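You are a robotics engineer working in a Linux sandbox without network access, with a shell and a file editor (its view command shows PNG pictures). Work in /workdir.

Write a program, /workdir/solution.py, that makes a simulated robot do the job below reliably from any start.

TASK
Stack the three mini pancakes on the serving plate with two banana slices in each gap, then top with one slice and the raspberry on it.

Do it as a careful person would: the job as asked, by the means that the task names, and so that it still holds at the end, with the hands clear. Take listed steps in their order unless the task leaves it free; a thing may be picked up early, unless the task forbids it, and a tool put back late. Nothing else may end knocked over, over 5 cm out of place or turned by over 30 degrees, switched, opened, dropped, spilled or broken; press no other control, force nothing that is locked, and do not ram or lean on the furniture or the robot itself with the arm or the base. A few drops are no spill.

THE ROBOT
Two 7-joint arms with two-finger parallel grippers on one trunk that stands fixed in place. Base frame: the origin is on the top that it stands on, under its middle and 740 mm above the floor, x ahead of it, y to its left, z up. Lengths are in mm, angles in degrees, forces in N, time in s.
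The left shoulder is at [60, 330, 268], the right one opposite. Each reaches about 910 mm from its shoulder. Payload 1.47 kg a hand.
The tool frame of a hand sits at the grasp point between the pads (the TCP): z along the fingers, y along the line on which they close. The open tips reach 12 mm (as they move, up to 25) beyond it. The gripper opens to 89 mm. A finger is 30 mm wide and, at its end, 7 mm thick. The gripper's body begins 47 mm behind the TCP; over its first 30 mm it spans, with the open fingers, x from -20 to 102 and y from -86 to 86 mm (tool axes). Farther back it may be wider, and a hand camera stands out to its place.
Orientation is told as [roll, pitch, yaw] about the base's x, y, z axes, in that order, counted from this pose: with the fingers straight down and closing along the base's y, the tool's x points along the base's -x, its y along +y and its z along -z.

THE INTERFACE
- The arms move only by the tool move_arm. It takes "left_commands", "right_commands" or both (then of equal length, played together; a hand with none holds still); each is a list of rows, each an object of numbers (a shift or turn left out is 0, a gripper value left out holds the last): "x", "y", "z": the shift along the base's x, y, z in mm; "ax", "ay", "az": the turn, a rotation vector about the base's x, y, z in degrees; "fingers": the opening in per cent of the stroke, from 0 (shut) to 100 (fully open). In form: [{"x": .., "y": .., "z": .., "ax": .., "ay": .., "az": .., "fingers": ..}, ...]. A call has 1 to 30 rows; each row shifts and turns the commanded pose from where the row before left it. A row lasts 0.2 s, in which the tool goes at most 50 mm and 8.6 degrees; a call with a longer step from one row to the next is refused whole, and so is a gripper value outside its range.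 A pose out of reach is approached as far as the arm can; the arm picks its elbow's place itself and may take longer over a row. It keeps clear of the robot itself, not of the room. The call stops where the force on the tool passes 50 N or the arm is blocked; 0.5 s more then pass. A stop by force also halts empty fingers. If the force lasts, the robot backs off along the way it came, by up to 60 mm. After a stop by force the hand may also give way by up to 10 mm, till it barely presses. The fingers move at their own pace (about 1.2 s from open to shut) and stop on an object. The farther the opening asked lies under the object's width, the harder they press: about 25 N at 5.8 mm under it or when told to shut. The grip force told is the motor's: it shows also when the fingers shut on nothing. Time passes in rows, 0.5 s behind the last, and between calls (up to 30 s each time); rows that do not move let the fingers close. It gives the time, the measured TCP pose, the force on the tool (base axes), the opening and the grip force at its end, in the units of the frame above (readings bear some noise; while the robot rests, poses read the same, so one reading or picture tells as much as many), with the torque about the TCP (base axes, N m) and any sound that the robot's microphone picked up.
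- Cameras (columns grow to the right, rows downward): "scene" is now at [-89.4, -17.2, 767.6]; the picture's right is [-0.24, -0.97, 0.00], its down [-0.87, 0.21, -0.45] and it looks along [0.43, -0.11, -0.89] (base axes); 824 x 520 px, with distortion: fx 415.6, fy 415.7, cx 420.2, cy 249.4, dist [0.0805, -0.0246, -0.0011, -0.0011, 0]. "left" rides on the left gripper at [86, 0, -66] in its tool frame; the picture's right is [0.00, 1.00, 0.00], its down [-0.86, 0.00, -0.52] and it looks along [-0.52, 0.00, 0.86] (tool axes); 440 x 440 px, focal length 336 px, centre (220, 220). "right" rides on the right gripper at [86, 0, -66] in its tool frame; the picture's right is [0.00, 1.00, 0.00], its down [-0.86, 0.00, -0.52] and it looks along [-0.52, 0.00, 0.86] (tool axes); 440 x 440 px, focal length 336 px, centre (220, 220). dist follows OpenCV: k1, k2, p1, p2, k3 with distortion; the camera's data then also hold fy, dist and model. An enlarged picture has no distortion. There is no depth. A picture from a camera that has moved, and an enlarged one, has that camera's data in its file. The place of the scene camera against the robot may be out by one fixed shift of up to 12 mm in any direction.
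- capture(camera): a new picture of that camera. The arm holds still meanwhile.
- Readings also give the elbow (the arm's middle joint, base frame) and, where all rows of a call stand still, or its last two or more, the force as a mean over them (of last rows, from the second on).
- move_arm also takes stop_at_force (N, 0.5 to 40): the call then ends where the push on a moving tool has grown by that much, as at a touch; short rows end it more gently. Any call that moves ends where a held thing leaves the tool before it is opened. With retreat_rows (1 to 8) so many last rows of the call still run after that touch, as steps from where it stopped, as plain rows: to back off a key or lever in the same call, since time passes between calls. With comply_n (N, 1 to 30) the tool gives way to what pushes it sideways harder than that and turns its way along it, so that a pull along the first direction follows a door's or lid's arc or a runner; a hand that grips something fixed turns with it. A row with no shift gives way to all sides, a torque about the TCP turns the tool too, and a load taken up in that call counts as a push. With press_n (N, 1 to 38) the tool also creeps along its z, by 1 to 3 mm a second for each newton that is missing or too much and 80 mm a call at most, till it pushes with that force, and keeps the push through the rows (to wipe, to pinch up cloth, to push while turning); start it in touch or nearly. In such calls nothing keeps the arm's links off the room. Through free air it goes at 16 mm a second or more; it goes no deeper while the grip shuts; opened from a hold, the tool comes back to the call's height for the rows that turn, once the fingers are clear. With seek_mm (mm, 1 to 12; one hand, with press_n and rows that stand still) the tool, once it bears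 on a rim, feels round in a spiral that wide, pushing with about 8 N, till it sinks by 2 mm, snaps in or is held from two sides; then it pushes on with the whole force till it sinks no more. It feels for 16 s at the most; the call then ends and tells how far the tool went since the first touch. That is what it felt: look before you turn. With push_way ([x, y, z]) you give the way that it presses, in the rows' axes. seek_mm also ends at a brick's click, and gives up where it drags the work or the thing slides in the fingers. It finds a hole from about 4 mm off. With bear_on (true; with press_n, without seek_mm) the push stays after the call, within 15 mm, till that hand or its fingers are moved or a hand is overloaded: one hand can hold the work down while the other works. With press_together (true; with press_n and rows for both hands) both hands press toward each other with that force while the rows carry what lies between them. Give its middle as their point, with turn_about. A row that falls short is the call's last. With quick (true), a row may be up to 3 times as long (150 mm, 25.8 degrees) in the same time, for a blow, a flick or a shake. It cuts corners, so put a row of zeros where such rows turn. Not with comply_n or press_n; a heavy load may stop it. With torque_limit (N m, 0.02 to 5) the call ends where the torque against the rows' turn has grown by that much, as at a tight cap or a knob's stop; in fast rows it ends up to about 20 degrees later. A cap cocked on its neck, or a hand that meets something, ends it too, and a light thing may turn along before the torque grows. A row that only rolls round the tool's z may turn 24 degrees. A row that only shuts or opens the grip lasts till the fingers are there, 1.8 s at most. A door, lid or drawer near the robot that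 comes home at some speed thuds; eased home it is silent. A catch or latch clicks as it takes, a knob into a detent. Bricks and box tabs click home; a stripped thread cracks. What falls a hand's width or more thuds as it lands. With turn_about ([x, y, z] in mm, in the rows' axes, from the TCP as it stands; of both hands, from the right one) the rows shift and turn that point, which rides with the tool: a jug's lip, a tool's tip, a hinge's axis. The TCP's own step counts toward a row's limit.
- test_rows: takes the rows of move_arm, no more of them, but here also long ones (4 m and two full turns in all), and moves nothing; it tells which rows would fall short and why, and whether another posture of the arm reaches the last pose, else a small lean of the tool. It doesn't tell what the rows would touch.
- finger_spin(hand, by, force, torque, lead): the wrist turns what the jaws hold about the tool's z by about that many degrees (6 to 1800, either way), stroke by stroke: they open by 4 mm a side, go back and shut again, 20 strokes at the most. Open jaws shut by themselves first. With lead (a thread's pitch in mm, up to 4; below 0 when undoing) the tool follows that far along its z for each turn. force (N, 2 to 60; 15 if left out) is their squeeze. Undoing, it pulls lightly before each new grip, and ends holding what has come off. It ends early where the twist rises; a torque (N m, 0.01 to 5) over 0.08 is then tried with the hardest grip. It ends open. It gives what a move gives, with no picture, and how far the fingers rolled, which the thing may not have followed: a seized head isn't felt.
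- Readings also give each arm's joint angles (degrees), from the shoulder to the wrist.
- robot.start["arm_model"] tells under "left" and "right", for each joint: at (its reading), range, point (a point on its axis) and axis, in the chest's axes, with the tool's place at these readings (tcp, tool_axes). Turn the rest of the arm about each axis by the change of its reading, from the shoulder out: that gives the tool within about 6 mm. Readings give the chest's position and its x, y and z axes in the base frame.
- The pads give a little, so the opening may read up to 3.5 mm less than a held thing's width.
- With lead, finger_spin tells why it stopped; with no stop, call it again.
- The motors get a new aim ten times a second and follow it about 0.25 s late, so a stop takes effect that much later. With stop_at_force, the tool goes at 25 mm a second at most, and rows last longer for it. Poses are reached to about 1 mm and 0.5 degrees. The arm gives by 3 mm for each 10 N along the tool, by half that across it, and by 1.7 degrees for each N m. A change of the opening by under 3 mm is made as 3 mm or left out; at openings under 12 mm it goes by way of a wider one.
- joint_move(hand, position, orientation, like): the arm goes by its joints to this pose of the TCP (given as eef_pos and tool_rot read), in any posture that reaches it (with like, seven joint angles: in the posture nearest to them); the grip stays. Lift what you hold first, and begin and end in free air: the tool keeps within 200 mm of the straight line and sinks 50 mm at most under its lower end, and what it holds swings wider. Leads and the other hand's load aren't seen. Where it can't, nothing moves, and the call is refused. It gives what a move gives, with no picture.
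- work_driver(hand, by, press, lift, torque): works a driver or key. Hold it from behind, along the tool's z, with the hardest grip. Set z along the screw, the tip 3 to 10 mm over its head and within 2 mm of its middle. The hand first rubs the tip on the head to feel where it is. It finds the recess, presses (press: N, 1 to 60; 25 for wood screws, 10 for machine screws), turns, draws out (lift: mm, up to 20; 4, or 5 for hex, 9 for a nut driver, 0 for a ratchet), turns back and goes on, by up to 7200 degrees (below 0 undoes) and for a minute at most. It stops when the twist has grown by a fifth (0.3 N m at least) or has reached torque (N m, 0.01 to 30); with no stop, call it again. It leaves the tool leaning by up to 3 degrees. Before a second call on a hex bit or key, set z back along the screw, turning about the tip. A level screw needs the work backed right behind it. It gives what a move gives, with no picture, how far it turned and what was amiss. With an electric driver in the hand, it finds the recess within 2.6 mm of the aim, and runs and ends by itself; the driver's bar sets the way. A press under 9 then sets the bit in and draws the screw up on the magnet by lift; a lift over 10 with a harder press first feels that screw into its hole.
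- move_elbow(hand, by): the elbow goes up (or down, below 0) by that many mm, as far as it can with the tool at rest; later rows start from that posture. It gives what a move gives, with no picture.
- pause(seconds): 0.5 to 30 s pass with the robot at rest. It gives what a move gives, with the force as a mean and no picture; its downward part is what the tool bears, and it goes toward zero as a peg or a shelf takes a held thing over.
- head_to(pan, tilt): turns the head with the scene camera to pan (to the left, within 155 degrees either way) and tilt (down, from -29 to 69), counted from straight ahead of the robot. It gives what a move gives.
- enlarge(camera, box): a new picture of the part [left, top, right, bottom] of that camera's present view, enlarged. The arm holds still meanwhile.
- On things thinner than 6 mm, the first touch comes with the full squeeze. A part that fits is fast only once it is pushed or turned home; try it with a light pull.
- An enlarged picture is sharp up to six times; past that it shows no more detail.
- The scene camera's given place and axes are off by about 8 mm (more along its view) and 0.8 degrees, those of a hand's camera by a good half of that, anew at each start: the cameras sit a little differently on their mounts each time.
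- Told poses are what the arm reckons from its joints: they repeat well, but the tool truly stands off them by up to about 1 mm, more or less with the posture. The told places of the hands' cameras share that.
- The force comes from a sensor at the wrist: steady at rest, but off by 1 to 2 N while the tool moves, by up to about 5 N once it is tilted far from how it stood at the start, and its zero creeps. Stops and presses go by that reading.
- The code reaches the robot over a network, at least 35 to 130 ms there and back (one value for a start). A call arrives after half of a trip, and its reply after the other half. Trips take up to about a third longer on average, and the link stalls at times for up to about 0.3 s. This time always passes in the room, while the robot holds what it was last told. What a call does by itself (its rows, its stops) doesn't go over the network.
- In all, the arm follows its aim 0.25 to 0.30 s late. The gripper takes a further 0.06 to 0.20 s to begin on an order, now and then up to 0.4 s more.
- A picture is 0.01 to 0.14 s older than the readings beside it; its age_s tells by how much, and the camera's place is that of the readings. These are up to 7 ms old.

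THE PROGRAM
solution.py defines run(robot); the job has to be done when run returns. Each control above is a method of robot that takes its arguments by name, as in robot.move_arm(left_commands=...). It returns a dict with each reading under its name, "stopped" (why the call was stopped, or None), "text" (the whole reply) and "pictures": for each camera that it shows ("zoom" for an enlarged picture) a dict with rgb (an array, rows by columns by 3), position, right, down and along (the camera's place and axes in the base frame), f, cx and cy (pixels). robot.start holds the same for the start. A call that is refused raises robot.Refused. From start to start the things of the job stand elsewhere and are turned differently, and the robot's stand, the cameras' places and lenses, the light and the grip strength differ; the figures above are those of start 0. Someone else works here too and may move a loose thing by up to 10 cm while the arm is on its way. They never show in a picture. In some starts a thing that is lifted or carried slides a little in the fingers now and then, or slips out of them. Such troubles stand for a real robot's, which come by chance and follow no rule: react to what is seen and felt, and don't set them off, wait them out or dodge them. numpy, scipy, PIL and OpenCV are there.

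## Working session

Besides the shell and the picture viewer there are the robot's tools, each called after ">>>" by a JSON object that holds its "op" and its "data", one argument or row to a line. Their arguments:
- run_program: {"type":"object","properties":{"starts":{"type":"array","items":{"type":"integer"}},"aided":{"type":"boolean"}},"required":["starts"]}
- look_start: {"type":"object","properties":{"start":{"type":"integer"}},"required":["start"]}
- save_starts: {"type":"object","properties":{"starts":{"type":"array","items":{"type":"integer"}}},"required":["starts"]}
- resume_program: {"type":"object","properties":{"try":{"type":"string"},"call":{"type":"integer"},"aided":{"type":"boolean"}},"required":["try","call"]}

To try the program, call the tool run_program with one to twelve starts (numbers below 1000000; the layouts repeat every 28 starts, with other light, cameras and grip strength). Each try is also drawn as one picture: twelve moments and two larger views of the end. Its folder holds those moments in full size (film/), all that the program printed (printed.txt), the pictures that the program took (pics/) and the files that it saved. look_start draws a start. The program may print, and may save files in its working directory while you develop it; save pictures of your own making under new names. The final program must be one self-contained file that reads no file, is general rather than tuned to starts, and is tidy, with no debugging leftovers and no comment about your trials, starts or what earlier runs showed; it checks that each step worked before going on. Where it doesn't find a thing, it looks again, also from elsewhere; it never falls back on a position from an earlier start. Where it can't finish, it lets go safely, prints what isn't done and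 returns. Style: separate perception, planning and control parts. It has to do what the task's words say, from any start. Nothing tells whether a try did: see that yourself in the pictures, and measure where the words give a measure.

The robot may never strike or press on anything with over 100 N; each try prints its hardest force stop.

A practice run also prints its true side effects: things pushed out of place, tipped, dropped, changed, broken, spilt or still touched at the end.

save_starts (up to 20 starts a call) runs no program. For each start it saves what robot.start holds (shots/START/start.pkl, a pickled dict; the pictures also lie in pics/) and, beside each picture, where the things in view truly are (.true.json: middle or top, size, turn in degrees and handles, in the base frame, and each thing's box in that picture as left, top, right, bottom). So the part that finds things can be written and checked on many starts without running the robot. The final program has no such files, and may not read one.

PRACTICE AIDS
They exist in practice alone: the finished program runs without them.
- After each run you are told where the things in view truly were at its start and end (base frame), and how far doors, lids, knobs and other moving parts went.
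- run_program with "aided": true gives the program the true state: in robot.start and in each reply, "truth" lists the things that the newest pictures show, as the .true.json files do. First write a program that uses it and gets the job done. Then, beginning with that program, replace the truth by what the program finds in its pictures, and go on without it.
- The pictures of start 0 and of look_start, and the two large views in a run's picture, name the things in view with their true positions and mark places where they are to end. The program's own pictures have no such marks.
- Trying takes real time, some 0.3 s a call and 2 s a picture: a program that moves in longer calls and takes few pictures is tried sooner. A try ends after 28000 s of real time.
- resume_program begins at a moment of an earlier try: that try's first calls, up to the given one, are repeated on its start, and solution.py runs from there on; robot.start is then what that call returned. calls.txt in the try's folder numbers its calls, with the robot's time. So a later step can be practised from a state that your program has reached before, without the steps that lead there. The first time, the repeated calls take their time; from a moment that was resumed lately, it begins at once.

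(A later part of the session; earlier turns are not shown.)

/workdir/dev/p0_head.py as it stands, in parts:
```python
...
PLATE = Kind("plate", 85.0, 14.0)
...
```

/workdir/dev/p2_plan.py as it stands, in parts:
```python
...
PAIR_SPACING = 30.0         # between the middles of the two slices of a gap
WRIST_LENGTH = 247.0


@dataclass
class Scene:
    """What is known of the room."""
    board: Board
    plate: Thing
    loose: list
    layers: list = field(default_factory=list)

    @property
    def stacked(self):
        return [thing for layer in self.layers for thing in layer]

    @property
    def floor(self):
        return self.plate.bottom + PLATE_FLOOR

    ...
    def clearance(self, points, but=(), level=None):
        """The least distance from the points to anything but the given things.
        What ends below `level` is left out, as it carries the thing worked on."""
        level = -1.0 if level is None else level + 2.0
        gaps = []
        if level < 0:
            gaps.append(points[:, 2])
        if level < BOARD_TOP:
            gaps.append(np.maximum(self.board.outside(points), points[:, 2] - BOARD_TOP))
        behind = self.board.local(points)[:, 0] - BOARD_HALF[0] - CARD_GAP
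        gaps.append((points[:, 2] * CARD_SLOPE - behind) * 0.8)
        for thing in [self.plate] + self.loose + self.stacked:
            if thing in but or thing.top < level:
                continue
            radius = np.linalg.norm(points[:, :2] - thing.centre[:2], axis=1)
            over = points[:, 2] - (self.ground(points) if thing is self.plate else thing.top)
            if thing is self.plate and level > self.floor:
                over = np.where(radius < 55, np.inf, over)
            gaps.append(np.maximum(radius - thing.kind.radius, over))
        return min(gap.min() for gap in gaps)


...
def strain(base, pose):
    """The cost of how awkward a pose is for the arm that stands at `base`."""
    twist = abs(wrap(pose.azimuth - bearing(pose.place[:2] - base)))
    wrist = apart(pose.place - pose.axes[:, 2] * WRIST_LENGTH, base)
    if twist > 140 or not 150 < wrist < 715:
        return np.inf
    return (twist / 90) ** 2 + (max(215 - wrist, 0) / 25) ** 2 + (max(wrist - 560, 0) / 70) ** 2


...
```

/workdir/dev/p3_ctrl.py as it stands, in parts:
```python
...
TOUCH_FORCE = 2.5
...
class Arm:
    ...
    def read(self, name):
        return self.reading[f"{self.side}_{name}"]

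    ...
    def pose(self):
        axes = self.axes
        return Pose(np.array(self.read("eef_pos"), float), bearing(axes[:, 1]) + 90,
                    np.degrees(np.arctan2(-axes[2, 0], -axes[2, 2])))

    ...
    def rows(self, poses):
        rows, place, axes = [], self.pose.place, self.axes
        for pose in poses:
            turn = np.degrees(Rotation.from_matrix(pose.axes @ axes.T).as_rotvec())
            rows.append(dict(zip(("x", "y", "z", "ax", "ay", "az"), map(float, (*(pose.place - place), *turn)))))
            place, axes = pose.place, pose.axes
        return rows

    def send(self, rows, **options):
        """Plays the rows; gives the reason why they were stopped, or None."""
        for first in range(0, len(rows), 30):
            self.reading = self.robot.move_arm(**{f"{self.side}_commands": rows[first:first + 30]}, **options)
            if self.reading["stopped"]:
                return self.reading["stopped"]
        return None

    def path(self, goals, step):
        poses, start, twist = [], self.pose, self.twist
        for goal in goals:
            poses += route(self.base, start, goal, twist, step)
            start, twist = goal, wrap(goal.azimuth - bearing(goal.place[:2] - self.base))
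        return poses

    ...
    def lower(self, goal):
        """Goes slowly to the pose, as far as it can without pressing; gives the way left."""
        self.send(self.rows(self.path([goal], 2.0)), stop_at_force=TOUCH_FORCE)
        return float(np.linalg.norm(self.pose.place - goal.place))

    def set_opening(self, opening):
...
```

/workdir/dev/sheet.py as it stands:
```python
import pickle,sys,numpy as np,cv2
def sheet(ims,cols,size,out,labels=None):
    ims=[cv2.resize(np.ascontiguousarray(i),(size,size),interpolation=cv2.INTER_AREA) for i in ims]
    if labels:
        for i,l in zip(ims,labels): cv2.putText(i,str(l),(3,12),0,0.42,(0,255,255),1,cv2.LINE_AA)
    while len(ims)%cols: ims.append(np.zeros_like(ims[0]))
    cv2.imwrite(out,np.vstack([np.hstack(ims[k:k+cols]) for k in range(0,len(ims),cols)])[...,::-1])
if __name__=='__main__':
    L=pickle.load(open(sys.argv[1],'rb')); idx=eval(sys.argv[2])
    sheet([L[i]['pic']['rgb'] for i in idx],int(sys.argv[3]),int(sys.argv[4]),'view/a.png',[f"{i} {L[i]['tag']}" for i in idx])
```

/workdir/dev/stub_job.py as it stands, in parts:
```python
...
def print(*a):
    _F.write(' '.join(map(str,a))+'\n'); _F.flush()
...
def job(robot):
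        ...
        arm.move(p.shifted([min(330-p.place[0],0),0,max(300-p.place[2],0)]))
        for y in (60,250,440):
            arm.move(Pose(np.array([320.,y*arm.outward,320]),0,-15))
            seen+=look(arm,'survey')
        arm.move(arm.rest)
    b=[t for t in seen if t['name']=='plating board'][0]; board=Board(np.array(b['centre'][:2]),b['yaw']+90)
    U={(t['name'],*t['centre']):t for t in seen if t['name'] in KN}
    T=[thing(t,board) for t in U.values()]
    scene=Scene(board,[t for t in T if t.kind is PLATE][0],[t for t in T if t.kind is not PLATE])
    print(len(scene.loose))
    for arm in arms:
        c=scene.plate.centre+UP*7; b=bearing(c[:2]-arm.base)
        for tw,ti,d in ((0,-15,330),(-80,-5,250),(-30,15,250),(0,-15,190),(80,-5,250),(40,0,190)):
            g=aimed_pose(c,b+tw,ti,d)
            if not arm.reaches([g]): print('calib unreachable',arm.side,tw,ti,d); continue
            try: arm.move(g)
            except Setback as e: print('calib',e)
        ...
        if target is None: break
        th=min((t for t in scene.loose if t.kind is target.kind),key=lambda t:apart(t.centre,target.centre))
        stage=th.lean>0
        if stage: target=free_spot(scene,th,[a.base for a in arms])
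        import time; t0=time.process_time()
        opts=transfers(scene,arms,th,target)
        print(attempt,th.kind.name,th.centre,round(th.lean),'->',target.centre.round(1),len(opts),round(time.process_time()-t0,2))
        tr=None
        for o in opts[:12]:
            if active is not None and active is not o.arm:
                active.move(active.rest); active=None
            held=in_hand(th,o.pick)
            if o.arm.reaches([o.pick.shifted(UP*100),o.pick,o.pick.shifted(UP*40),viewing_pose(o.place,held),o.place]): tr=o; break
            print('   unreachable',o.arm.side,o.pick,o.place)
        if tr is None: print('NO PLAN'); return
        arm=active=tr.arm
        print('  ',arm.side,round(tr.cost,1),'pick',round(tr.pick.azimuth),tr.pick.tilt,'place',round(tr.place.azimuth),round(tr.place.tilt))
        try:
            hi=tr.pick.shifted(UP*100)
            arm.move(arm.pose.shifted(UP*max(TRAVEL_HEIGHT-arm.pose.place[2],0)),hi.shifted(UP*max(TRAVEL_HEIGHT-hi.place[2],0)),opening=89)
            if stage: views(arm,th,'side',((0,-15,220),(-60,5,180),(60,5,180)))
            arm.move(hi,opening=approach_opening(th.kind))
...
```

```bash
cd /workdir; for s in 2 18; do echo == $s; cut -c1-170 runs/019_start$s/log.txt | grep -v "lowered\|   set"; done
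```

```text
== 2
9
0 pancake [219.   58.   19.5] 0 -> [ 312.  -171.    24.5] 48 0.14
   right 0.0 pick 68 0 place 32 0
   grip True [0.07, 0.03, 0.63] 57.2 0.8 [0.0, 0.1, 0.3]
    lift [ 0.  -0.4  0.2] tilt 0 exp 0 ff 0.3 57.2
    over [ 0.3 -0.4  0.1] tilt 0 exp 0 ff 0.8 57.2
   err [1. 1. 0.] 0.0
1 banana slice [ 370. -341.   19.] 0 -> [ 325.7 -162.    35. ] 36 0.1
   right 0.2 pick -47 0 place 32 0
   grip True [0.03, 0.03, 0.1, 0.07, 0.6] 25.6 0.3 [0.2, 0.0, 0.0]
    lift [-0.5  0.3  0.2] tilt 0 exp 0 ff 0.0 25.6
    over [-0.1 -0.3 -0.1] tilt 0 exp 0 ff 1.1 25.6
   err [ 0.3 -1.   0. ] 0.0
2 banana slice [ 212. -362.   19.] 0 -> [ 299.6 -177.2   35. ] 48 0.12
   right 2.5 pick -12 10 place 33 10
   grip False [0.03, 0.07, 0.07, 0.07, 0.1, 0.1, 0.03, 0.03, 0.03, 0.1] 24.0 0.1 [0.3, 0.3, -0.2]
    lift [ 4.  -1.1 25.5] tilt 0 exp 0 ff 0.0 24.0
    over [71.   3.7 30.4] tilt 0 exp 0 ff 0.1 24.0
  MOVED after banana slice [ 299.585867   -177.22299469   35.        ] [ 212. -362.   19.] 0.0
   err [ -87.6 -184.8  -16. ] 0.0
3 banana slice [ 212. -362.   19.] 0 -> [ 299.6 -177.2   35. ] 48 0.12
   right 2.5 pick -12 10 place 33 10
   grip True [0.03, 0.23, 0.83] 26.8 0.5 [0.5, 0.3, -0.1]
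    lift [-0.7  0.7  0.1] tilt 0 exp 0 ff 0.7 26.8
    over [-0.8  0.5 -0.2] tilt 0 exp 0 ff 0.4 26.8
   err [-0.6 -0.8  0. ] 0.0
4 pancake [317.  180.   19.5] 0 -> [ 312.8 -170.2   45.5] 48 0.13
   left 0.0 pick -30 0 place -63 0
   grip True [0.03, 0.07, 0.13, 0.77] 56.4 0.6 [0.0, 0.4, 0.6]
    lift [ 0.4 -0.   0.5] tilt 0 exp 0 ff 0.2 56.4
    over [-0.6  0.1  0.9] tilt 0 exp 0 ff 0.4 56.4
   err [0.2 1.2 0. ] 0.0
5 banana slice [ 220. -462.   19.] 0 -> [ 325.7 -161.    56. ] 24 0.1
   right 0.1 pick -40 0 place 32 0
   grip True [0.03, 0.03, 0.37] 26.4 0.6 [0.2, -0.1, 0.5]
    lift [-0.2 -0.9 -0.1] tilt 0 exp 0 ff 0.5 26.4
    over [ 0.1 -0.4 -0. ] tilt 0 exp 0 ff 0.6 26.4
   err [-0.7  1.   0. ] 0.0
6 banana slice [ 363. -499.   19.] 0 -> [ 301. -178.   56.] 24 0.07
   right 2.1 pick -44 0 place 32 0
   grip True [0.07, 0.0, 0.53] 26.4 0.7 [0.1, -0.2, 0.4]
    lift [0.5 0.3 0.1] tilt 0 exp 0 ff 0.3 26.4
    over [ 0.8 -0.3  0. ] tilt 0 exp 0 ff 0.6 26.4
   err [0. 0. 0.] 0.0
7 pancake [257.  313.   19.5] 0 -> [ 313.  -169.    66.5] 48 0.13
   left 0.5 pick -5 0 place -63 0
   grip True [0.07, 0.07, 0.47, 0.27, 0.43, 0.9] 55.2 0.8 [0.2, 0.3, 1.0]
    lift [ 0.7 -0.2  0.3] tilt 0 exp 0 ff 0.8 55.2
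    over [ 0.2 -0.6  0.1] tilt 0 exp 0 ff 1.0 55.2
   err [1. 1. 0.] 0.0
8 banana slice [ 284. -538.   12.] 42 -> [ 351. -473.   19.] 22 0.2
   right 2.6 pick -90 20 place -26 -22
   grip True [0.03, 0.6] 26.8 0.1 [0.0, -0.5, 0.5]
    lift [-0.3 -0.1 -0.7] tilt 41 exp 41 ff 0.4 26.8
    over [-0.3  0.5 -0.7] tilt 1 exp 1 ff 0.4 26.8
   err [0. 0. 0.] 0.0
9 banana slice [ 351. -473.   19.] 0 -> [ 314. -168.   77.] 24 0.07
   right 0.0 pick -26 0 place 33 0
   grip True [0.03, 0.77] 26.8 1.0 [-0.1, -0.1, 0.4]
    lift [-0.3 -0.4 -0.5] tilt 0 exp 0 ff 0.1 26.8
    over [ 1.1 -0.6 -0.4] tilt 1 exp 1 ff 0.5 26.8
   err [0. 1. 0.] 0.0
10 raspberry [ 271. -484.   23.] 0 -> [ 314. -167.   91.] 24 0.07
   right 0.0 pick -36 0 place 33 0
   grip True [0.0, 0.03, 0.03, 1.0] 20.0 1.3 [0.3, -0.1, 0.4]
    lift [0.4 0.2 0.2] tilt 0 exp 0 ff 1.8 20.0
    over [ 0.8 -0.4 -0.6] tilt 1 exp 0 ff 0.6 20.0
   err [1. 1. 0.] 0.0
== 18
9
0 pancake [190.   23.   19.5] 0 -> [ 245.  -160.    24.5] 48 0.19
   left 0.0 pick -67 0 place -69 0
   grip True [0.0, 0.13, 0.1, 1.03] 56.4 1.2 [0.0, 0.2, 0.3]
    lift [ 0.3 -0.6  0.1] tilt 0 exp 0 ff 0.8 56.4
    over [-0.1 -0.8  0.1] tilt 1 exp 0 ff 0.4 56.4
   err [1. 0. 0.] 0.0
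1 banana slice [ 255. -325.   19.] 0 -> [ 257.  -149.9   35. ] 48 0.13
   right 0.6 pick 1 0 place 42 0
   grip True [0.0, 0.03, 0.13, 0.37] 26.1 0.5 [0.3, -0.1, 0.0]
    lift [ 0.1  0.8 -0.1] tilt 1 exp 0 ff 0.6 26.1
    over [ 0.3  1.4 -0.2] tilt 0 exp 0 ff 0.8 26.1
   err [-0.  -1.1  0. ] 0.0
2 banana slice [ 318. -354.   19.] 0 -> [ 233.8 -170.    35. ] 44 0.11
   right 1.8 pick -5 0 place 43 0
   grip True [0.07, 0.03, 0.43] 26.4 0.6 [0.2, -0.1, 0.5]
    lift [-0.3  1.8 -0.7] tilt 0 exp 0 ff 0.1 26.4
    over [ 0.1  0.8 -0.9] tilt 1 exp 1 ff 0.4 26.4
   err [ 1.2 -1.   0. ] 0.0
3 pancake [221.  118.   19.5] 0 -> [ 246.  -160.5   45.5] 48 0.13
   left 0.0 pick -53 0 place -69 0
   grip True [0.07, 0.07, 0.33, 0.37, 0.9] 55.4 0.7 [-0.1, 0.3, 1.1]
    lift [-0.6  0.3  0.2] tilt 0 exp 0 ff 1.2 55.4
  SETBACK the left arm didn't arrive (stopped in row 8 (left hand): the held thing left the tool; the commanded pose is now the measured one) [ 227.5 -107.1  104.3] 0.1 b
left joints allow a turn about the tool's z of: [210.0, -170.0]
chest position: [0.0, -0.1, 268.0]
chest axes: [[1.0, 0.0001, 0.0], [-0.0001, 1.0, 0.0], [0.0, 0.0, 1.0]]
stopped in row 8 (left hand): the held thing left the tool; the commanded pose is now the measured one
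  MOVED lost pancake [ 227.4 -106.7   20. ] [223.  -46.   19.5] 0.0
4 pancake [223.  -46.   19.5] 0 -> [ 246.  -160.5   45.5] 48 0.2
   left 0.0 pick -67 0 place -69 0
   grip True [0.07, 0.03, 0.43, 0.83] 56.4 1.0 [-0.1, -0.1, 0.5]
    lift [-0.3 -0.6  0.1] tilt 0 exp 0 ff 1.0 56.4
    over [-0.3 -0.1  0.1] tilt 0 exp 1 ff 0.9 56.4
   err [1.  0.5 0. ] 0.0
5 banana slice [ 223. -478.   19.] 0 -> [ 258.  -149.9   56. ] 24 0.08
   right 0.0 pick -42 0 place 42 0
   grip True [0.07, 0.07, 0.0, 0.4] 25.7 0.5 [0.3, 0.1, 0.1]
    lift [ 0.4  1.5 -0.1] tilt 1 exp 0 ff 0.2 25.7
    over [ 0.5  1.7 -1. ] tilt 0 exp 1 ff 0.2 25.7
  MOVED after banana slice [ 258.04491281 -149.85062066   56.        ] [ 260. -151.   56.] 0.0
   err [ 2.  -1.1  0. ] 0.0
6 banana slice [ 272. -518.   19.] 0 -> [ 235.3 -168.1   56. ] 24 0.08
   right 2.4 pick -42 10 place 28 10
   grip True [0.1, 0.03, 0.13, 0.27, ('EV', [0.1], 25.7, 'stopped in row 1 (right hand): the held thing left the tool; the commanded pose is now the measured one'), 0.23,
    lift [0.3 2.4 0.3] tilt 0 exp 0 ff 0.9 25.1
    over [ 0.   2.  -0.4] tilt 0 exp 0 ff 1.0 25.1
  MOVED after banana slice [ 235.33423425 -168.07629936   56.        ] [ 237. -170.   56.] 0.0
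   err [ 1.7 -1.9  0. ] 0.0
7 pancake [181.  308.   19.5] 0 -> [ 247.8 -160.2   66.5] 48 0.09
   unreachable right Pose(place=array([181.        , 308.        ,  36.83475383]), azimuth=np.float64(79.26110289909457), tilt=0) Pose(place=array([ 247.75      , -160.25
   unreachable right Pose(place=array([181.        , 308.        ,  36.83475383]), azimuth=np.float64(79.26110289909457), tilt=0) Pose(place=array([ 247.75      , -160.25
   unreachable right Pose(place=array([181.        , 308.        ,  36.83475383]), azimuth=np.float64(64.26110289909457), tilt=0) Pose(place=array([ 247.75      , -160.25
   unreachable right Pose(place=array([181.        , 308.        ,  36.83475383]), azimuth=np.float64(94.26110289909457), tilt=0) Pose(place=array([ 247.75      , -160.25
   unreachable right Pose(place=array([181.        , 308.        ,  36.83475383]), azimuth=np.float64(64.26110289909457), tilt=0) Pose(place=array([ 247.75      , -160.25
   unreachable right Pose(place=array([181.        , 308.        ,  36.83475383]), azimuth=np.float64(94.26110289909457), tilt=0) Pose(place=array([ 247.75      , -160.25
   unreachable right Pose(place=array([181.        , 308.        ,  36.83475383]), azimuth=np.float64(49.26110289909457), tilt=0) Pose(place=array([ 247.75      , -160.25
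   unreachable right Pose(place=array([181.        , 308.        ,  36.83475383]), azimuth=np.float64(109.26110289909457), tilt=0) Pose(place=array([ 247.75      , -160.2
   unreachable right Pose(place=array([181.        , 308.        ,  36.83475383]), azimuth=np.float64(49.26110289909457), tilt=0) Pose(place=array([ 247.75      , -160.25
   unreachable right Pose(place=array([181.        , 308.        ,  36.83475383]), azimuth=np.float64(109.26110289909457), tilt=0) Pose(place=array([ 247.75      , -160.2
   unreachable right Pose(place=array([181.        , 308.        ,  36.83475383]), azimuth=np.float64(34.26110289909457), tilt=0) Pose(place=array([ 247.75      , -160.25
   unreachable right Pose(place=array([181.        , 308.        ,  36.83475383]), azimuth=np.float64(124.26110289909457), tilt=0) Pose(place=array([ 247.75      , -160.2
NO PLAN
```

```bash
cd /workdir; for s in 5 9; do echo == $s; cut -c1-150 runs/019_start$s/log.txt | grep -v "lowered\|   set\|lift"; done; python3 - <<'E'
import json,glob
for s in range(28):
    seen=set()
    for f in glob.glob(f'shots/{s}/pics/*.true.json'):
        d=json.load(open(f)); d=d if isinstance(d,list) else d.get('things',d)
        for t in d:
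            if t['name']=='mini pancake': seen.add(tuple(t['centre']))
    if s==18: print(seen)
E
```

```text
== 5
9
0 pancake [422.  151.   19.5] 0 -> [ 349.  -164.    24.5] 48 0.18
   left 0.2 pick -56 0 place -60 0
   grip True [0.03, 0.0, 0.33, 0.73] 56.4 0.6 [0.1, 0.3, 0.8]
    over [ 0.4 -0.   0.7] tilt 0 exp 0 ff 0.8 56.4
   err [0. 0. 0.] 0.0
1 banana slice [241. -10.  19.] 0 -> [ 362.  -156.5   35. ] 48 0.13
   right 0.0 pick 61 0 place 30 0
   grip True [0.03, 0.6] 26.7 0.9 [0.3, -0.4, -0.2]
    over [ 0.3 -0.2  0.3] tilt 0 exp 0 ff 0.7 26.7
   err [1.  0.5 0. ] 0.0
2 banana slice [ 421. -454.   19.] 0 -> [ 337.  -170.9   35. ] 24 0.1
   right 3.8 pick -49 0 place 30 0
   grip True [0.03, 0.07, 0.07, 0.03, 0.77] 25.6 1.1 [0.7, -0.2, 0.0]
    over [-0.4 -0.8 -0.1] tilt 0 exp 0 ff 0.8 25.6
   err [-1.  -0.1  0. ] 0.0
3 pancake [253.  210.   19.5] 0 -> [ 349.2 -163.8   45.5] 48 0.13
   left 0.0 pick -32 0 place -60 0
   grip True [0.07, 0.07, 0.67] 57.3 0.6 [0.4, 0.5, 0.2]
    over [-0.6  0.5  0.9] tilt 0 exp 0 ff 0.7 57.3
   err [0.8 0.8 0. ] 0.0
4 banana slice [ 233. -474.   19.] 0 -> [ 363.  -155.5   56. ] 24 0.08
   right 0.1 pick -70 0 place 30 0
   grip True [0.03, 0.03, 0.07, 0.2, 0.03, 0.77] 25.6 0.9 [0.2, 0.1, 0.2]
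    over [ 0.6 -0.2  0.2] tilt 0 exp 0 ff 0.8 25.6
   err [ 1.  -0.5  0. ] 0.0
5 banana slice [ 233. -537.   19.] 0 -> [ 337.2 -169.4   56. ] 24 0.07
   right 1.8 pick -50 0 place 30 0
   grip True [0.0, 0.2, 0.03, 0.37] 26.0 0.5 [0.5, -0.2, 0.4]
    over [ 0.3  0.1 -1.1] tilt 0 exp 0 ff 0.5 26.0
   err [0.8 0.4 0. ] 0.0
6 pancake [341. 298.  16.] 24 -> [334.5 232.9  19.5] 32 0.28
   left 1.8 pick 269 -20 place -79 4
   grip True [0.0, 0.07, 0.43, 0.57, 1.0] 56.0 1.4 [0.4, 0.6, 0.6]
    over [-0.1 -0.6  0.5] tilt 0 exp 1 ff 0.6 55.6
   err [0.5 1.1 0. ] 0.0
7 pancake [335.  234.   19.5] 0 -> [ 350.5 -162.8   66.5] 48 0.13
   left 0.0 pick -19 0 place -59 0
   grip True [0.0, 0.13, 0.87] 57.3 0.9 [0.4, 0.5, -0.2]
    over [ 0.3  0.6 -0.1] tilt 1 exp 1 ff 0.4 57.3
   err [ 0.5 -0.2  0. ] 0.0
8 banana slice [ 355. -553.   19.] 0 -> [ 351. -163.   77.] 24 0.07
   right 0.0 pick -37 0 place 30 0
   grip True [0.03, 0.0, 0.03, 0.8] 26.0 0.8 [0.4, 0.2, 0.2]
    over [-0.   0.7  0.4] tilt 0 exp 0 ff 1.3 26.0
   err [ 0. -1.  0.] 0.0
9 raspberry [ 381. -442.   23.] 0 -> [ 351. -164.   91.] 24 0.07
   right 0.0 pick -19 0 place 30 0
   grip True [0.07, 0.83] 20.9 1.2 [0.4, 0.2, 0.2]
    over [0.3 0.2 0. ] tilt 0 exp 0 ff 0.6 20.9
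   err [0. 0. 0.] 0.0
== 9
9
0 pancake [195.   23.   19.5] 0 -> [ 248.  -140.    24.5] 48 0.14
   left 0.0 pick -66 0 place -68 0
   grip True [0.07, 0.07, 0.67] 57.1 0.8 [-0.1, -0.1, 0.4]
    over [-0.2 -0.4  0.4] tilt 0 exp 0 ff 0.4 57.1
   err [0. 0. 0.] 0.0
1 banana slice [ 329. -338.   19.] 0 -> [ 258.6 -129.3   35. ] 48 0.12
   right 0.1 pick 28 0 place 45 0
   grip True [0.07, 0.03, 0.03, 0.43] 26.4 0.2 [0.1, -0.2, 0.4]
    over [ 0.5 -0.2 -0.2] tilt 0 exp 0 ff 0.7 26.4
   err [0.4 0.3 0. ] 0.0
2 banana slice [ 293. -391.   19.] 0 -> [ 237.8 -150.2   35. ] 28 0.1
   right 1.8 pick -15 10 place 45 10
   grip True [0.03, 0.3] 26.4 0.3 [0.5, 0.1, 0.3]
    over [0.  0.7 0.6] tilt 1 exp 0 ff 0.5 26.4
   err [1.2 0.2 0. ] 0.0
3 pancake [367.  176.   19.5] 0 -> [ 248.5 -139.8   45.5] 48 0.15
   left 0.5 pick -57 0 place -68 0
   grip True [0.07, 0.07, 0.47, 0.63] 56.4 0.4 [-0.3, -0.1, 0.7]
    over [-0.6 -0.6 -0.2] tilt 1 exp 1 ff 0.1 56.4
   err [1.5 0.8 0. ] 0.0
4 banana slice [ 337. -424.   19.] 0 -> [ 260.6 -128.3   56. ] 24 0.07
   right 0.0 pick -19 0 place 45 0
   grip True [0.2, 0.4] 26.8 0.6 [0.4, 0.0, 0.3]
    over [0.7 0.1 0.4] tilt 0 exp 0 ff 0.5 26.8
   err [-0.6  1.3  0. ] 0.0
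5 banana slice [ 262. -439.   19.] 0 -> [ 240.8 -150.    56. ] 24 0.08
   right 2.2 pick -13 10 place 45 10
   grip True [0.1, 0.57] 26.8 0.6 [0.5, -0.1, 0.1]
    over [-0.7  0.3 -0.3] tilt 0 exp 0 ff 0.8 26.8
   err [0.2 0.  0. ] 0.0
6 pancake [222.  291.   19.5] 0 -> [ 250.2 -138.8   66.5] 48 0.13
   left 1.1 pick -14 10 place -68 10
   grip True [0.07, 0.07, 0.53, 0.77] 56.4 0.9 [-0.1, 0.0, 0.9]
    over [ 0.5 -1.1  0.2] tilt 0 exp 1 ff 0.8 56.4
   err [ 0.8 -0.2  0. ] 0.0
7 banana slice [ 196. -459.   19.] 0 -> [ 251. -139.   77.] 24 0.08
   right 1.0 pick -43 10 place 45 10
   grip True [0.03, 0.13, 0.17, 0.73] 25.9 0.5 [0.7, 0.0, 0.5]
    over [0.4 0.7 0. ] tilt 0 exp 0 ff 0.8 25.9
   err [0. 0. 0.] 0.0
8 raspberry [ 248.  -535.     8.5] 0 -> [ 251. -139.   91.] 24 0.1
   right 2.6 pick -92 0 place 45 0
   grip True [0.07, 0.07, 0.17, 0.5] 20.4 0.4 [0.6, -0.4, 0.1]
    over [-0.1 -1.8  0.2] tilt 124 exp 0 ff 0.2 20.4
  MOVED after raspberry [ 251. -139.   91.] [ 248.  -138.    90.5] 0.0
   err [-3.   1.  -0.5] 0.0
{(221.0, 118.0, 20.0), (190.0, 23.0, 20.0)}
```

```bash
cd /workdir; grep -h "lowered\|   set" runs/019_start*/log.txt | awk '$2>1.5' | cut -c1-220; grep -h "unreachable" runs/019_start*/log.txt | grep -v Pose| sort | uniq -c; python3 dev/sheet.py runs/019_start2/log.pkl "[i for i in range(len(L)) if L[i]['tag'] in ('survey','calib','side')]+[i for i in range(len(L)) if L[i]['tag']=='inspect'][2:17]" 6 290
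```

```text
   lowered 14.1 [ 0.   0.1 14.1] [0.1, 0.3, -0.3] None [-27.1, -45.5, 23.9, 181.1, 21.1, 54.2, -13.5]
   set 1.6 [-0.4 -1.3 -0.8] [0.3, 0.4, 0.1] None [42.7, -13.3, -13.5, 154.4, -5.2, 38.9, 3.5]
   lowered 1.8 [-1.5  0.1 -1. ] [0.3, 0.2, -0.1] None [18.6, -1.8, -38.3, 155.9, -2.6, 25.6, 2.2]
```

View /workdir/view/a.png

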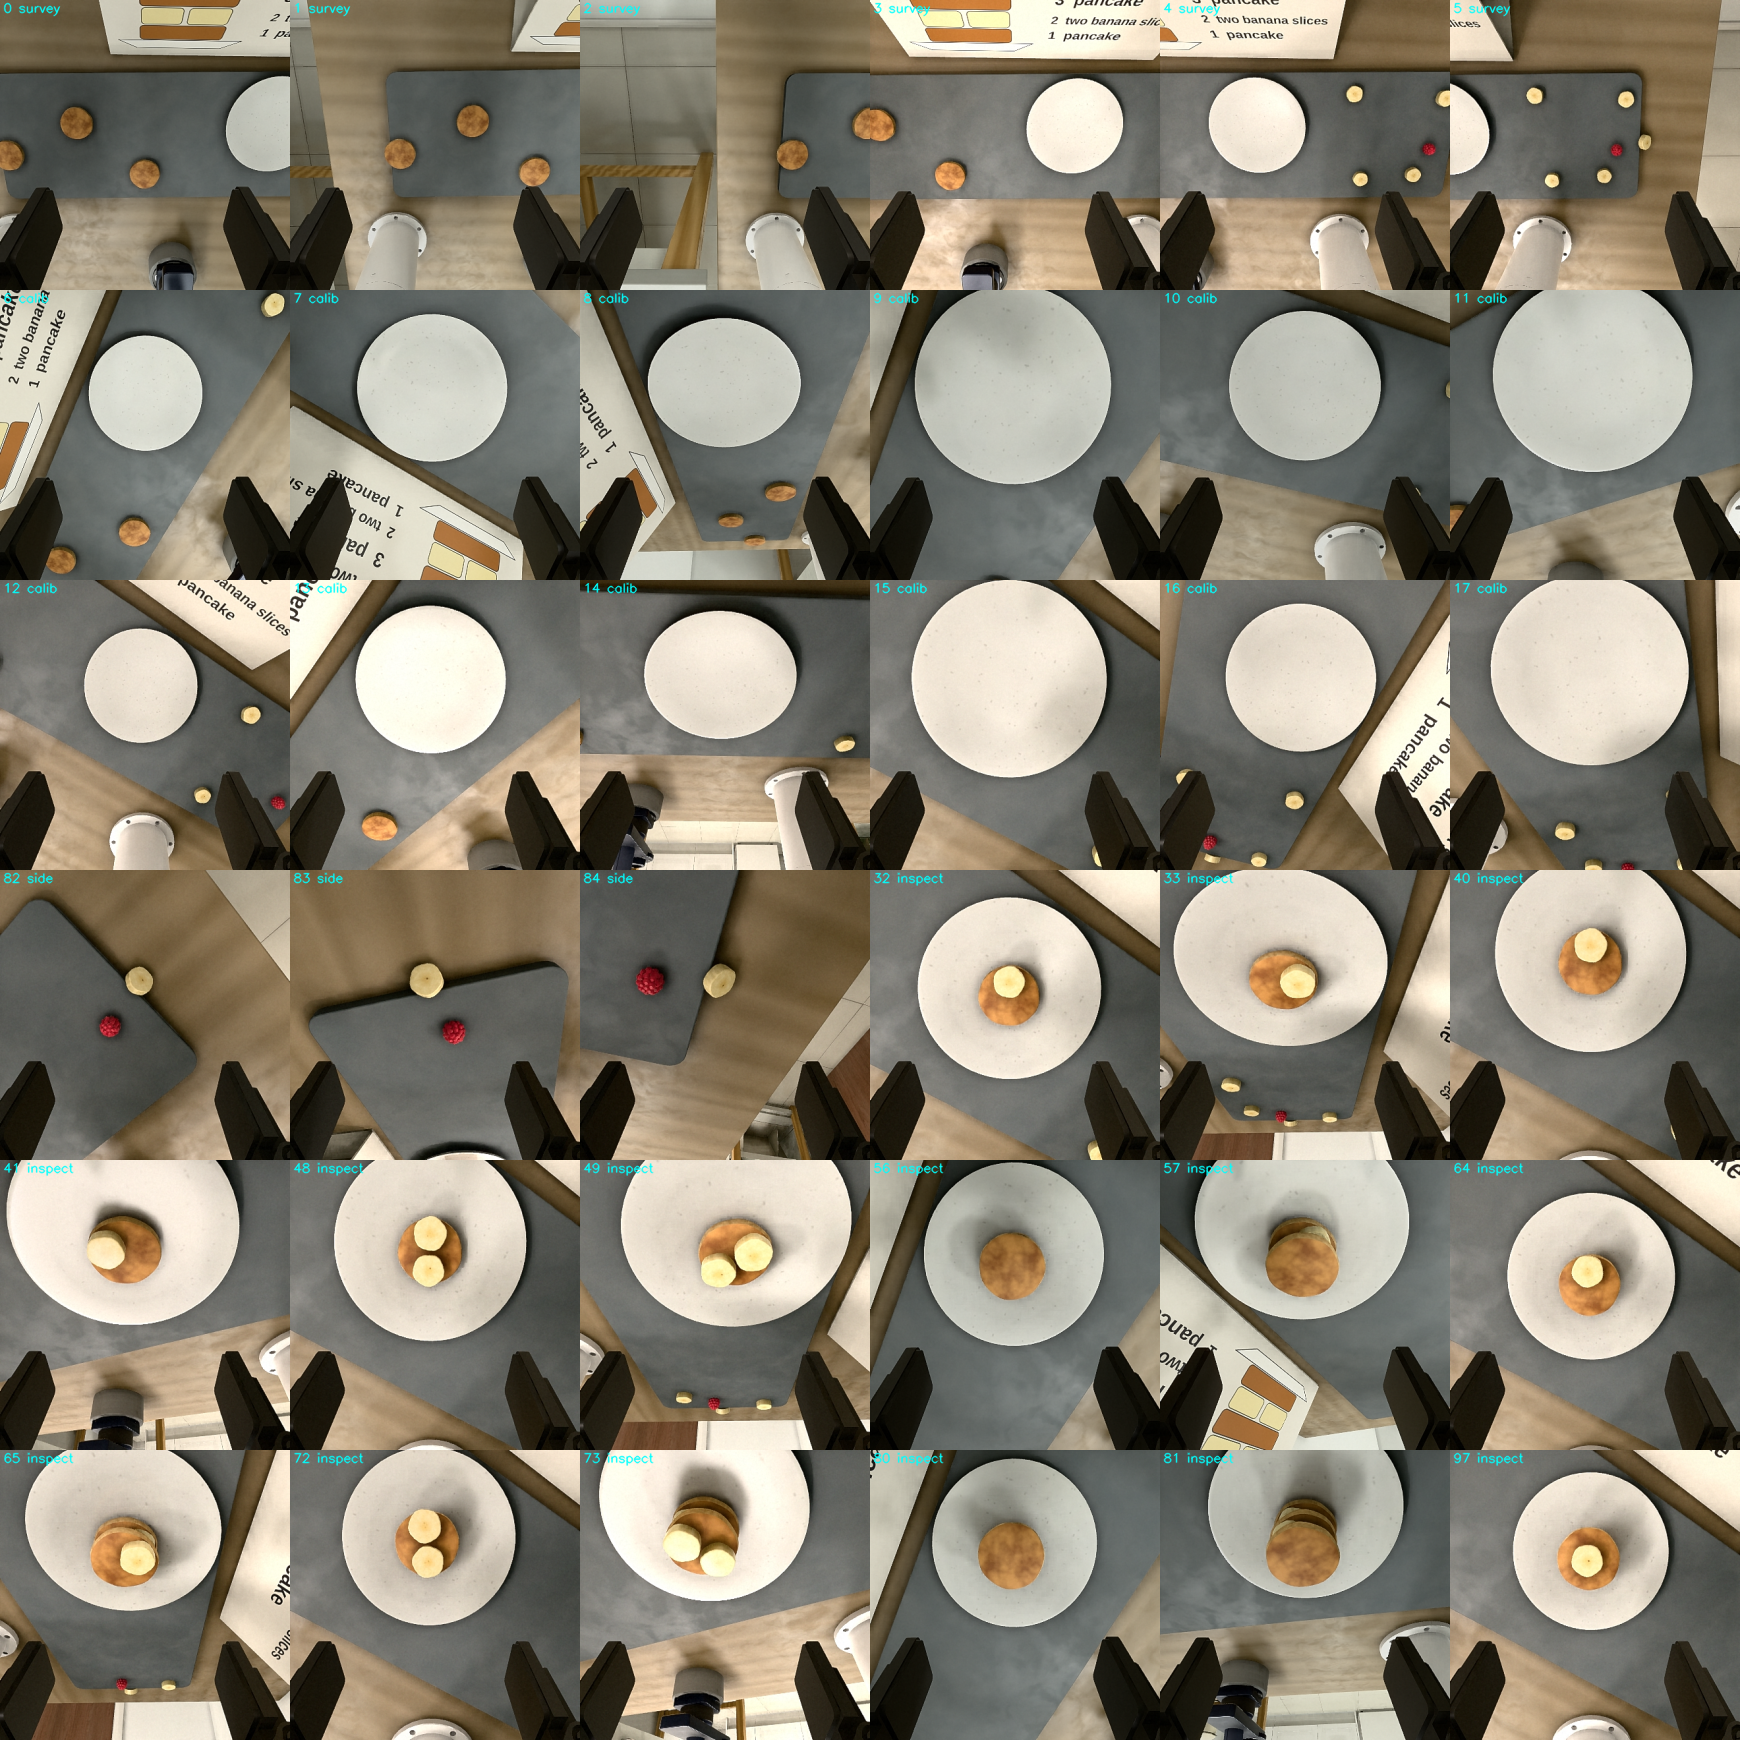

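```bash
cd /workdir; ls runs/019_start2; grep -n "stop_at_force" runs/019_start2/calls.txt | cut -c1-260 | head -8; sed -n 105,112p runs/019_start2/calls.txt | cut -c1-400; python3 -c "
import pickle
s=pickle.load(open('shots/2/start.pkl','rb')); print(s['arm_model']['right']['range'])"; grep "lowered\|   set" runs/019_start2/log.txt | head -8
```

```text
calls.txt
film
film.png
log.pkl
log.txt
pics
printed.txt
solution.py
105 124.4 s capture
106 125.4 s move_arm
107 126.2 s move_arm
108 127.1 s move_arm
109 128.4 s move_arm
110 129.4 s move_arm
111 130.3 s move_arm
112 131.1 s move_arm
[[-175.0, 175.0], [-116.0, 118.0], [-175.0, 175.0], [-3.0, 181.0], [-175.0, 175.0], [-95.0, 178.0], [-175.0, 175.0]]
   lowered 0.3 [-0.1 -0.2  0.2] [0.0, 0.1, 0.2] None [16.0, 18.0, 49.6, 138.5, -25.9, 32.4, 18.7]
   set 0.6 [ 0.4  0.3 -0.4] [-0.1, 0.1, -0.1] None [-8.5, -12.1, 45.2, 163.2, 19.5, 26.7, -13.5]
   lowered 0.9 [-0.3  0.6 -0.6] [-0.1, 0.0, 0.1] None [-42.1, -8.4, 43.1, 161.4, 13.2, 25.3, 35.8]
   set 0.7 [ 0.3 -0.5 -0.3] [0.1, -0.3, -0.1] None [-9.6, -12.5, 45.1, 159.7, 17.3, 30.6, -12.3]
   lowered 14.1 [ 0.   0.1 14.1] [0.1, 0.3, -0.3] None [-27.1, -45.5, 23.9, 181.1, 21.1, 54.2, -13.5]
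   set 0.5 [ 0.2 -0.4 -0.2] [0.3, 0.4, -0.1] None [-13.2, -17.1, 47.6, 156.4, 17.9, 47.0, -13.8]
   lowered 0.4 [ 0.2 -0.3  0.2] [0.1, 0.3, -0.5] None [12.6, -44.0, -39.3, 181.0, -34.7, 52.4, 21.8]
   set 0.6 [ 0.1 -0.2  0.5] [0.3, 0.4, -0.4] None [58.5, -10.7, -27.5, 157.6, -6.9, 42.0, 5.2]
```

```bash
cd /workdir; python3 - <<'E'
s=open('dev/p2_plan.py').read()
s=s.replace('''    loose: list
    layers''','''    loose: list
    posts: list
    layers''')
s=s.replace('''        for thing in [self.plate] + self.loose + self.stacked:
''','''        gaps += [np.linalg.norm(points[:, :2] - post, axis=1) - POST_RADIUS for post in self.posts]
        for thing in [self.plate] + self.loose + self.stacked:
''')
s=s.replace("WRIST_LENGTH = 247.0\n","WRIST_LENGTH = 247.0\nPOST_RADIUS = 65.0          # of the arms' feet\n")
s=s.replace("(max(215 - wrist, 0) / 25) ** 2","(max(230 - wrist, 0) / 20) ** 2")
open('dev/p2_plan.py','w').write(s)
s=open('dev/p3_ctrl.py').read()
s=s.replace('''        self.send(self.rows(self.path([goal], 2.0)), stop_at_force=TOUCH_FORCE)
        return float(np.linalg.norm(self.pose.place - goal.place))
''','''        unloaded = np.array(self.read("force"))
        for _ in range(4):
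            self.send(self.rows(self.path([goal], 2.0)), stop_at_force=TOUCH_FORCE)
            left = float(np.linalg.norm(self.pose.place - goal.place))
            if left < 2.0 or np.linalg.norm(self.read("force") - unloaded) > TOUCH_FORCE / 2:
                break
        return left
''')
open('dev/p3_ctrl.py','w').write(s)
s=open('dev/stub_job.py').read()
s=s.replace("[t for t in T if t.kind is not PLATE])","[t for t in T if t.kind is not PLATE],[a.base for a in arms])")
s=s.replace("for o in opts[:12]:","for o in opts[:48]:")
s=s.replace("print('   unreachable',o.arm.side,o.pick,o.place)","print('   unreachable',o.arm.side,round(o.pick.azimuth),o.pick.tilt,round(o.place.azimuth))")
open('dev/stub_job.py','w').write(s)
E
cat dev/p0_head.py dev/p2_plan.py dev/p3_ctrl.py dev/stub_job.py > solution.py; python3 -c "import solution"; rm -f log.txt
```

```text
(no output)
```

>>> {"op": "run_program", "data": {
  "starts": [18,3,7,12,15,25],
  "aided": true
}}

```text
start 18: the program ran to its end; ended at 548 s after 509 calls; force stops 0; side effects: none; picture: runs/020_start18/film.png
truly, at the start (base frame, mm): mini pancake middle [190.0, 23.0, 20.0], turned 82.0 degrees; mini pancake middle [221.0, 118.0, 20.0], turned 20.0 degrees; banana slice middle [272.0, -518.0, 19.0], turned -163.0 degrees; banana slice middle [223.0, -478.0, 19.0], turned -152.0 degrees; banana slice middle [255.0, -325.0, 19.0], turned 174.0 degrees; banana slice middle [328.0, -543.0, 13.0], turned 2.0 degrees; banana slice middle [318.0, -354.0, 19.0], turned 48.0 degrees; raspberry middle [318.0, -430.0, 23.0], turned 124.0 degrees; serving plate middle [245.0, -160.0, 21.0], turned -90.0 degrees; recipe card middle [517.0, -126.0, 133.0], turned -90.0 degrees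; plating board middle [270.0, -100.0, 7.0], turned -90.0 degrees
truly, at the end (base frame, mm): mini pancake middle [245.0, -159.0, 25.0], turned 79.0 degrees; mini pancake middle [245.0, -160.0, 45.0], turned 3.0 degrees; mini pancake middle [246.0, -160.0, 66.0], turned 59.0 degrees; banana slice middle [258.0, -150.0, 56.0], turned -66.0 degrees; banana slice middle [257.0, -150.0, 35.0], turned -143.0 degrees; banana slice middle [246.0, -160.0, 77.0], turned 121.0 degrees; raspberry middle [246.0, -161.0, 91.0], turned -174.0 degrees; serving plate middle [245.0, -160.0, 21.0], turned -90.0 degrees

start 3: the program ran to its end; ended at 520 s after 473 calls; force stops 0; side effects: none; picture: runs/020_start3/film.png
truly, at the start (base frame, mm): mini pancake middle [209.0, 42.0, 20.0], turned -3.0 degrees; mini pancake middle [337.0, 249.0, 20.0], turned -76.0 degrees; mini pancake middle [216.0, 233.0, 20.0], turned -132.0 degrees; banana slice middle [358.0, -329.0, 19.0], turned 110.0 degrees; banana slice middle [248.0, -540.0, 13.0], turned 66.0 degrees; banana slice middle [328.0, -524.0, 19.0], turned -135.0 degrees; banana slice middle [356.0, -387.0, 19.0], turned 93.0 degrees; banana slice middle [261.0, -380.0, 19.0], turned -171.0 degrees; raspberry middle [266.0, -438.0, 23.0], turned -47.0 degrees; serving plate middle [240.0, -140.0, 21.0], turned -123.0 degrees; recipe card middle [522.0, -139.0, 133.0], turned -92.0 degrees; plating board middle [282.0, -102.0, 7.0], turned -90.0 degrees
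truly, at the end (base frame, mm): mini pancake middle [239.0, -140.0, 25.0], turned -10.0 degrees; mini pancake middle [238.0, -140.0, 66.0], turned -128.0 degrees; mini pancake middle [239.0, -140.0, 45.0], turned -159.0 degrees; banana slice middle [228.0, -150.0, 56.0], turned -53.0 degrees; banana slice middle [230.0, -151.0, 35.0], turned -65.0 degrees; serving plate middle [240.0, -140.0, 21.0], turned -123.0 degrees

start 7: the program ran to its end; ended at 595 s after 536 calls; force stops 0; side effects: none; picture: runs/020_start7/film.png
truly, at the start (base frame, mm): mini pancake middle [221.0, 339.0, 16.0], turned -56.0 degrees; mini pancake middle [205.0, -23.0, 20.0], turned -29.0 degrees; mini pancake middle [273.0, 195.0, 20.0], turned 85.0 degrees; banana slice middle [185.0, -486.0, 19.0], turned 84.0 degrees; banana slice middle [216.0, -334.0, 19.0], turned 11.0 degrees; banana slice middle [309.0, -475.0, 19.0], turned 176.0 degrees; banana slice middle [320.0, -340.0, 19.0], turned 174.0 degrees; banana slice middle [264.0, -542.0, 12.0], turned -46.0 degrees; raspberry middle [374.0, -439.0, 23.0], turned 156.0 degrees; serving plate middle [310.0, -181.0, 21.0], turned -80.0 degrees; recipe card middle [529.0, -28.0, 133.0], turned -91.0 degrees; plating board middle [270.0, -100.0, 7.0], turned -90.0 degrees
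truly, at the end (base frame, mm): mini pancake middle [311.0, -179.0, 66.0], turned 149.0 degrees; mini pancake middle [310.0, -180.0, 25.0], turned -63.0 degrees; mini pancake middle [310.0, -179.0, 45.0], turned 47.0 degrees; banana slice middle [298.0, -186.0, 56.0], turned 166.0 degrees; banana slice middle [297.0, -187.0, 35.0], turned 44.0 degrees; banana slice middle [324.0, -171.0, 56.0], turned -122.0 degrees; banana slice middle [324.0, -173.0, 35.0], turned -152.0 degrees; banana slice middle [312.0, -179.0, 77.0], turned 24.0 degrees; raspberry middle [312.0, -179.0, 91.0], turned -110.0 degrees; serving plate middle [310.0, -181.0, 21.0], turned -80.0 degrees

start 12: the program ran to its end; ended at 541 s after 471 calls; force stops 0; side effects: none; picture: runs/020_start12/film.png
truly, at the start (base frame, mm): mini pancake middle [381.0, 533.0, 20.0], turned -37.0 degrees; mini pancake middle [309.0, 404.0, 20.0], turned -103.0 degrees; mini pancake middle [271.0, 568.0, 20.0], turned 159.0 degrees; banana slice middle [262.0, -80.0, 19.0], turned 166.0 degrees; banana slice middle [399.0, -207.0, 19.0], turned 10.0 degrees; banana slice middle [344.0, -112.0, 19.0], turned -50.0 degrees; banana slice middle [244.0, -221.0, 19.0], turned 81.0 degrees; banana slice middle [335.0, -282.0, 13.0], turned -67.0 degrees; raspberry middle [403.0, -262.0, 23.0], turned -138.0 degrees; serving plate middle [301.0, 238.0, 21.0], turned 61.0 degrees; recipe card middle [575.0, 211.0, 133.0], turned -90.0 degrees; plating board middle [321.0, 156.0, 7.0], turned -90.0 degrees
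truly, at the end (base frame, mm): mini pancake middle [301.0, 238.0, 45.0], turned -90.0 degrees; mini pancake middle [301.0, 238.0, 25.0], turned -141.0 degrees; mini pancake middle [302.0, 238.0, 66.0], turned 90.0 degrees; banana slice middle [293.0, 224.0, 35.0], turned -21.0 degrees; banana slice middle [295.0, 226.0, 56.0], turned 118.0 degrees; banana slice middle [302.0, 237.0, 77.0], turned -113.0 degrees; raspberry middle [301.0, 237.0, 91.0], turned -113.0 degrees; serving plate middle [301.0, 238.0, 21.0], turned 61.0 degrees

start 15: the program ran to its end; ended at 439 s after 426 calls; force stops 0; side effects: none; picture: runs/020_start15/film.png
truly, at the start (base frame, mm): mini pancake middle [233.0, 160.0, 20.0], turned 20.0 degrees; mini pancake middle [413.0, 177.0, 20.0], turned -176.0 degrees; mini pancake middle [296.0, 337.0, 20.0], turned 16.0 degrees; banana slice middle [333.0, -326.0, 19.0], turned -88.0 degrees; banana slice middle [418.0, -289.0, 19.0], turned -155.0 degrees; banana slice middle [247.0, -102.0, 19.0], turned 19.0 degrees; banana slice middle [265.0, -292.0, 19.0], turned -166.0 degrees; banana slice middle [284.0, -428.0, 19.0], turned 6.0 degrees; raspberry middle [292.0, -508.0, 8.0], turned 20.0 degrees; serving plate middle [374.0, -133.0, 21.0], turned 93.0 degrees; recipe card middle [580.0, -61.0, 133.0], turned -89.0 degrees; plating board middle [321.0, -54.0, 7.0], turned -89.0 degrees
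truly, at the end (base frame, mm): mini pancake middle [374.0, -133.0, 45.0], turned 8.0 degrees; mini pancake middle [374.0, -133.0, 25.0], turned -179.0 degrees; mini pancake middle [375.0, -133.0, 66.0], turned -42.0 degrees; banana slice middle [361.0, -141.0, 56.0], turned -57.0 degrees; banana slice middle [361.0, -142.0, 35.0], turned -175.0 degrees; banana slice middle [375.0, -133.0, 77.0], turned 62.0 degrees; raspberry middle [374.0, -132.0, 90.0], turned 135.0 degrees; serving plate middle [374.0, -133.0, 21.0], turned 93.0 degrees

start 25: the program ran to its end; ended at 507 s after 475 calls; force stops 0; side effects: none; picture: runs/020_start25/film.png
truly, at the start (base frame, mm): mini pancake middle [186.0, -15.0, 20.0], turned 46.0 degrees; mini pancake middle [220.0, 219.0, 20.0], turned 24.0 degrees; mini pancake middle [280.0, 324.0, 20.0], turned 154.0 degrees; banana slice middle [214.0, -335.0, 19.0], turned -72.0 degrees; banana slice middle [359.0, -380.0, 19.0], turned -124.0 degrees; banana slice middle [370.0, -431.0, 19.0], turned -144.0 degrees; banana slice middle [275.0, -388.0, 19.0], turned -57.0 degrees; banana slice middle [264.0, -516.0, 19.0], turned -78.0 degrees; raspberry middle [201.0, -528.0, 23.0], turned 20.0 degrees; serving plate middle [278.0, -161.0, 21.0], turned -172.0 degrees; recipe card middle [528.0, -103.0, 133.0], turned -88.0 degrees; plating board middle [275.0, -98.0, 7.0], turned -89.0 degrees
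truly, at the end (base frame, mm): mini pancake middle [278.0, -161.0, 25.0], turned 35.0 degrees; mini pancake middle [278.0, -161.0, 45.0], turned -12.0 degrees; mini pancake middle [277.0, -161.0, 66.0], turned 89.0 degrees; banana slice middle [290.0, -152.0, 56.0], turned -17.0 degrees; banana slice middle [266.0, -170.0, 56.0], turned -58.0 degrees; banana slice middle [266.0, -171.0, 35.0], turned -4.0 degrees; banana slice middle [276.0, -161.0, 77.0], turned -29.0 degrees; raspberry middle [276.0, -161.0, 91.0], turned 112.0 degrees; serving plate middle [278.0, -161.0, 21.0], turned -172.0 degrees
```

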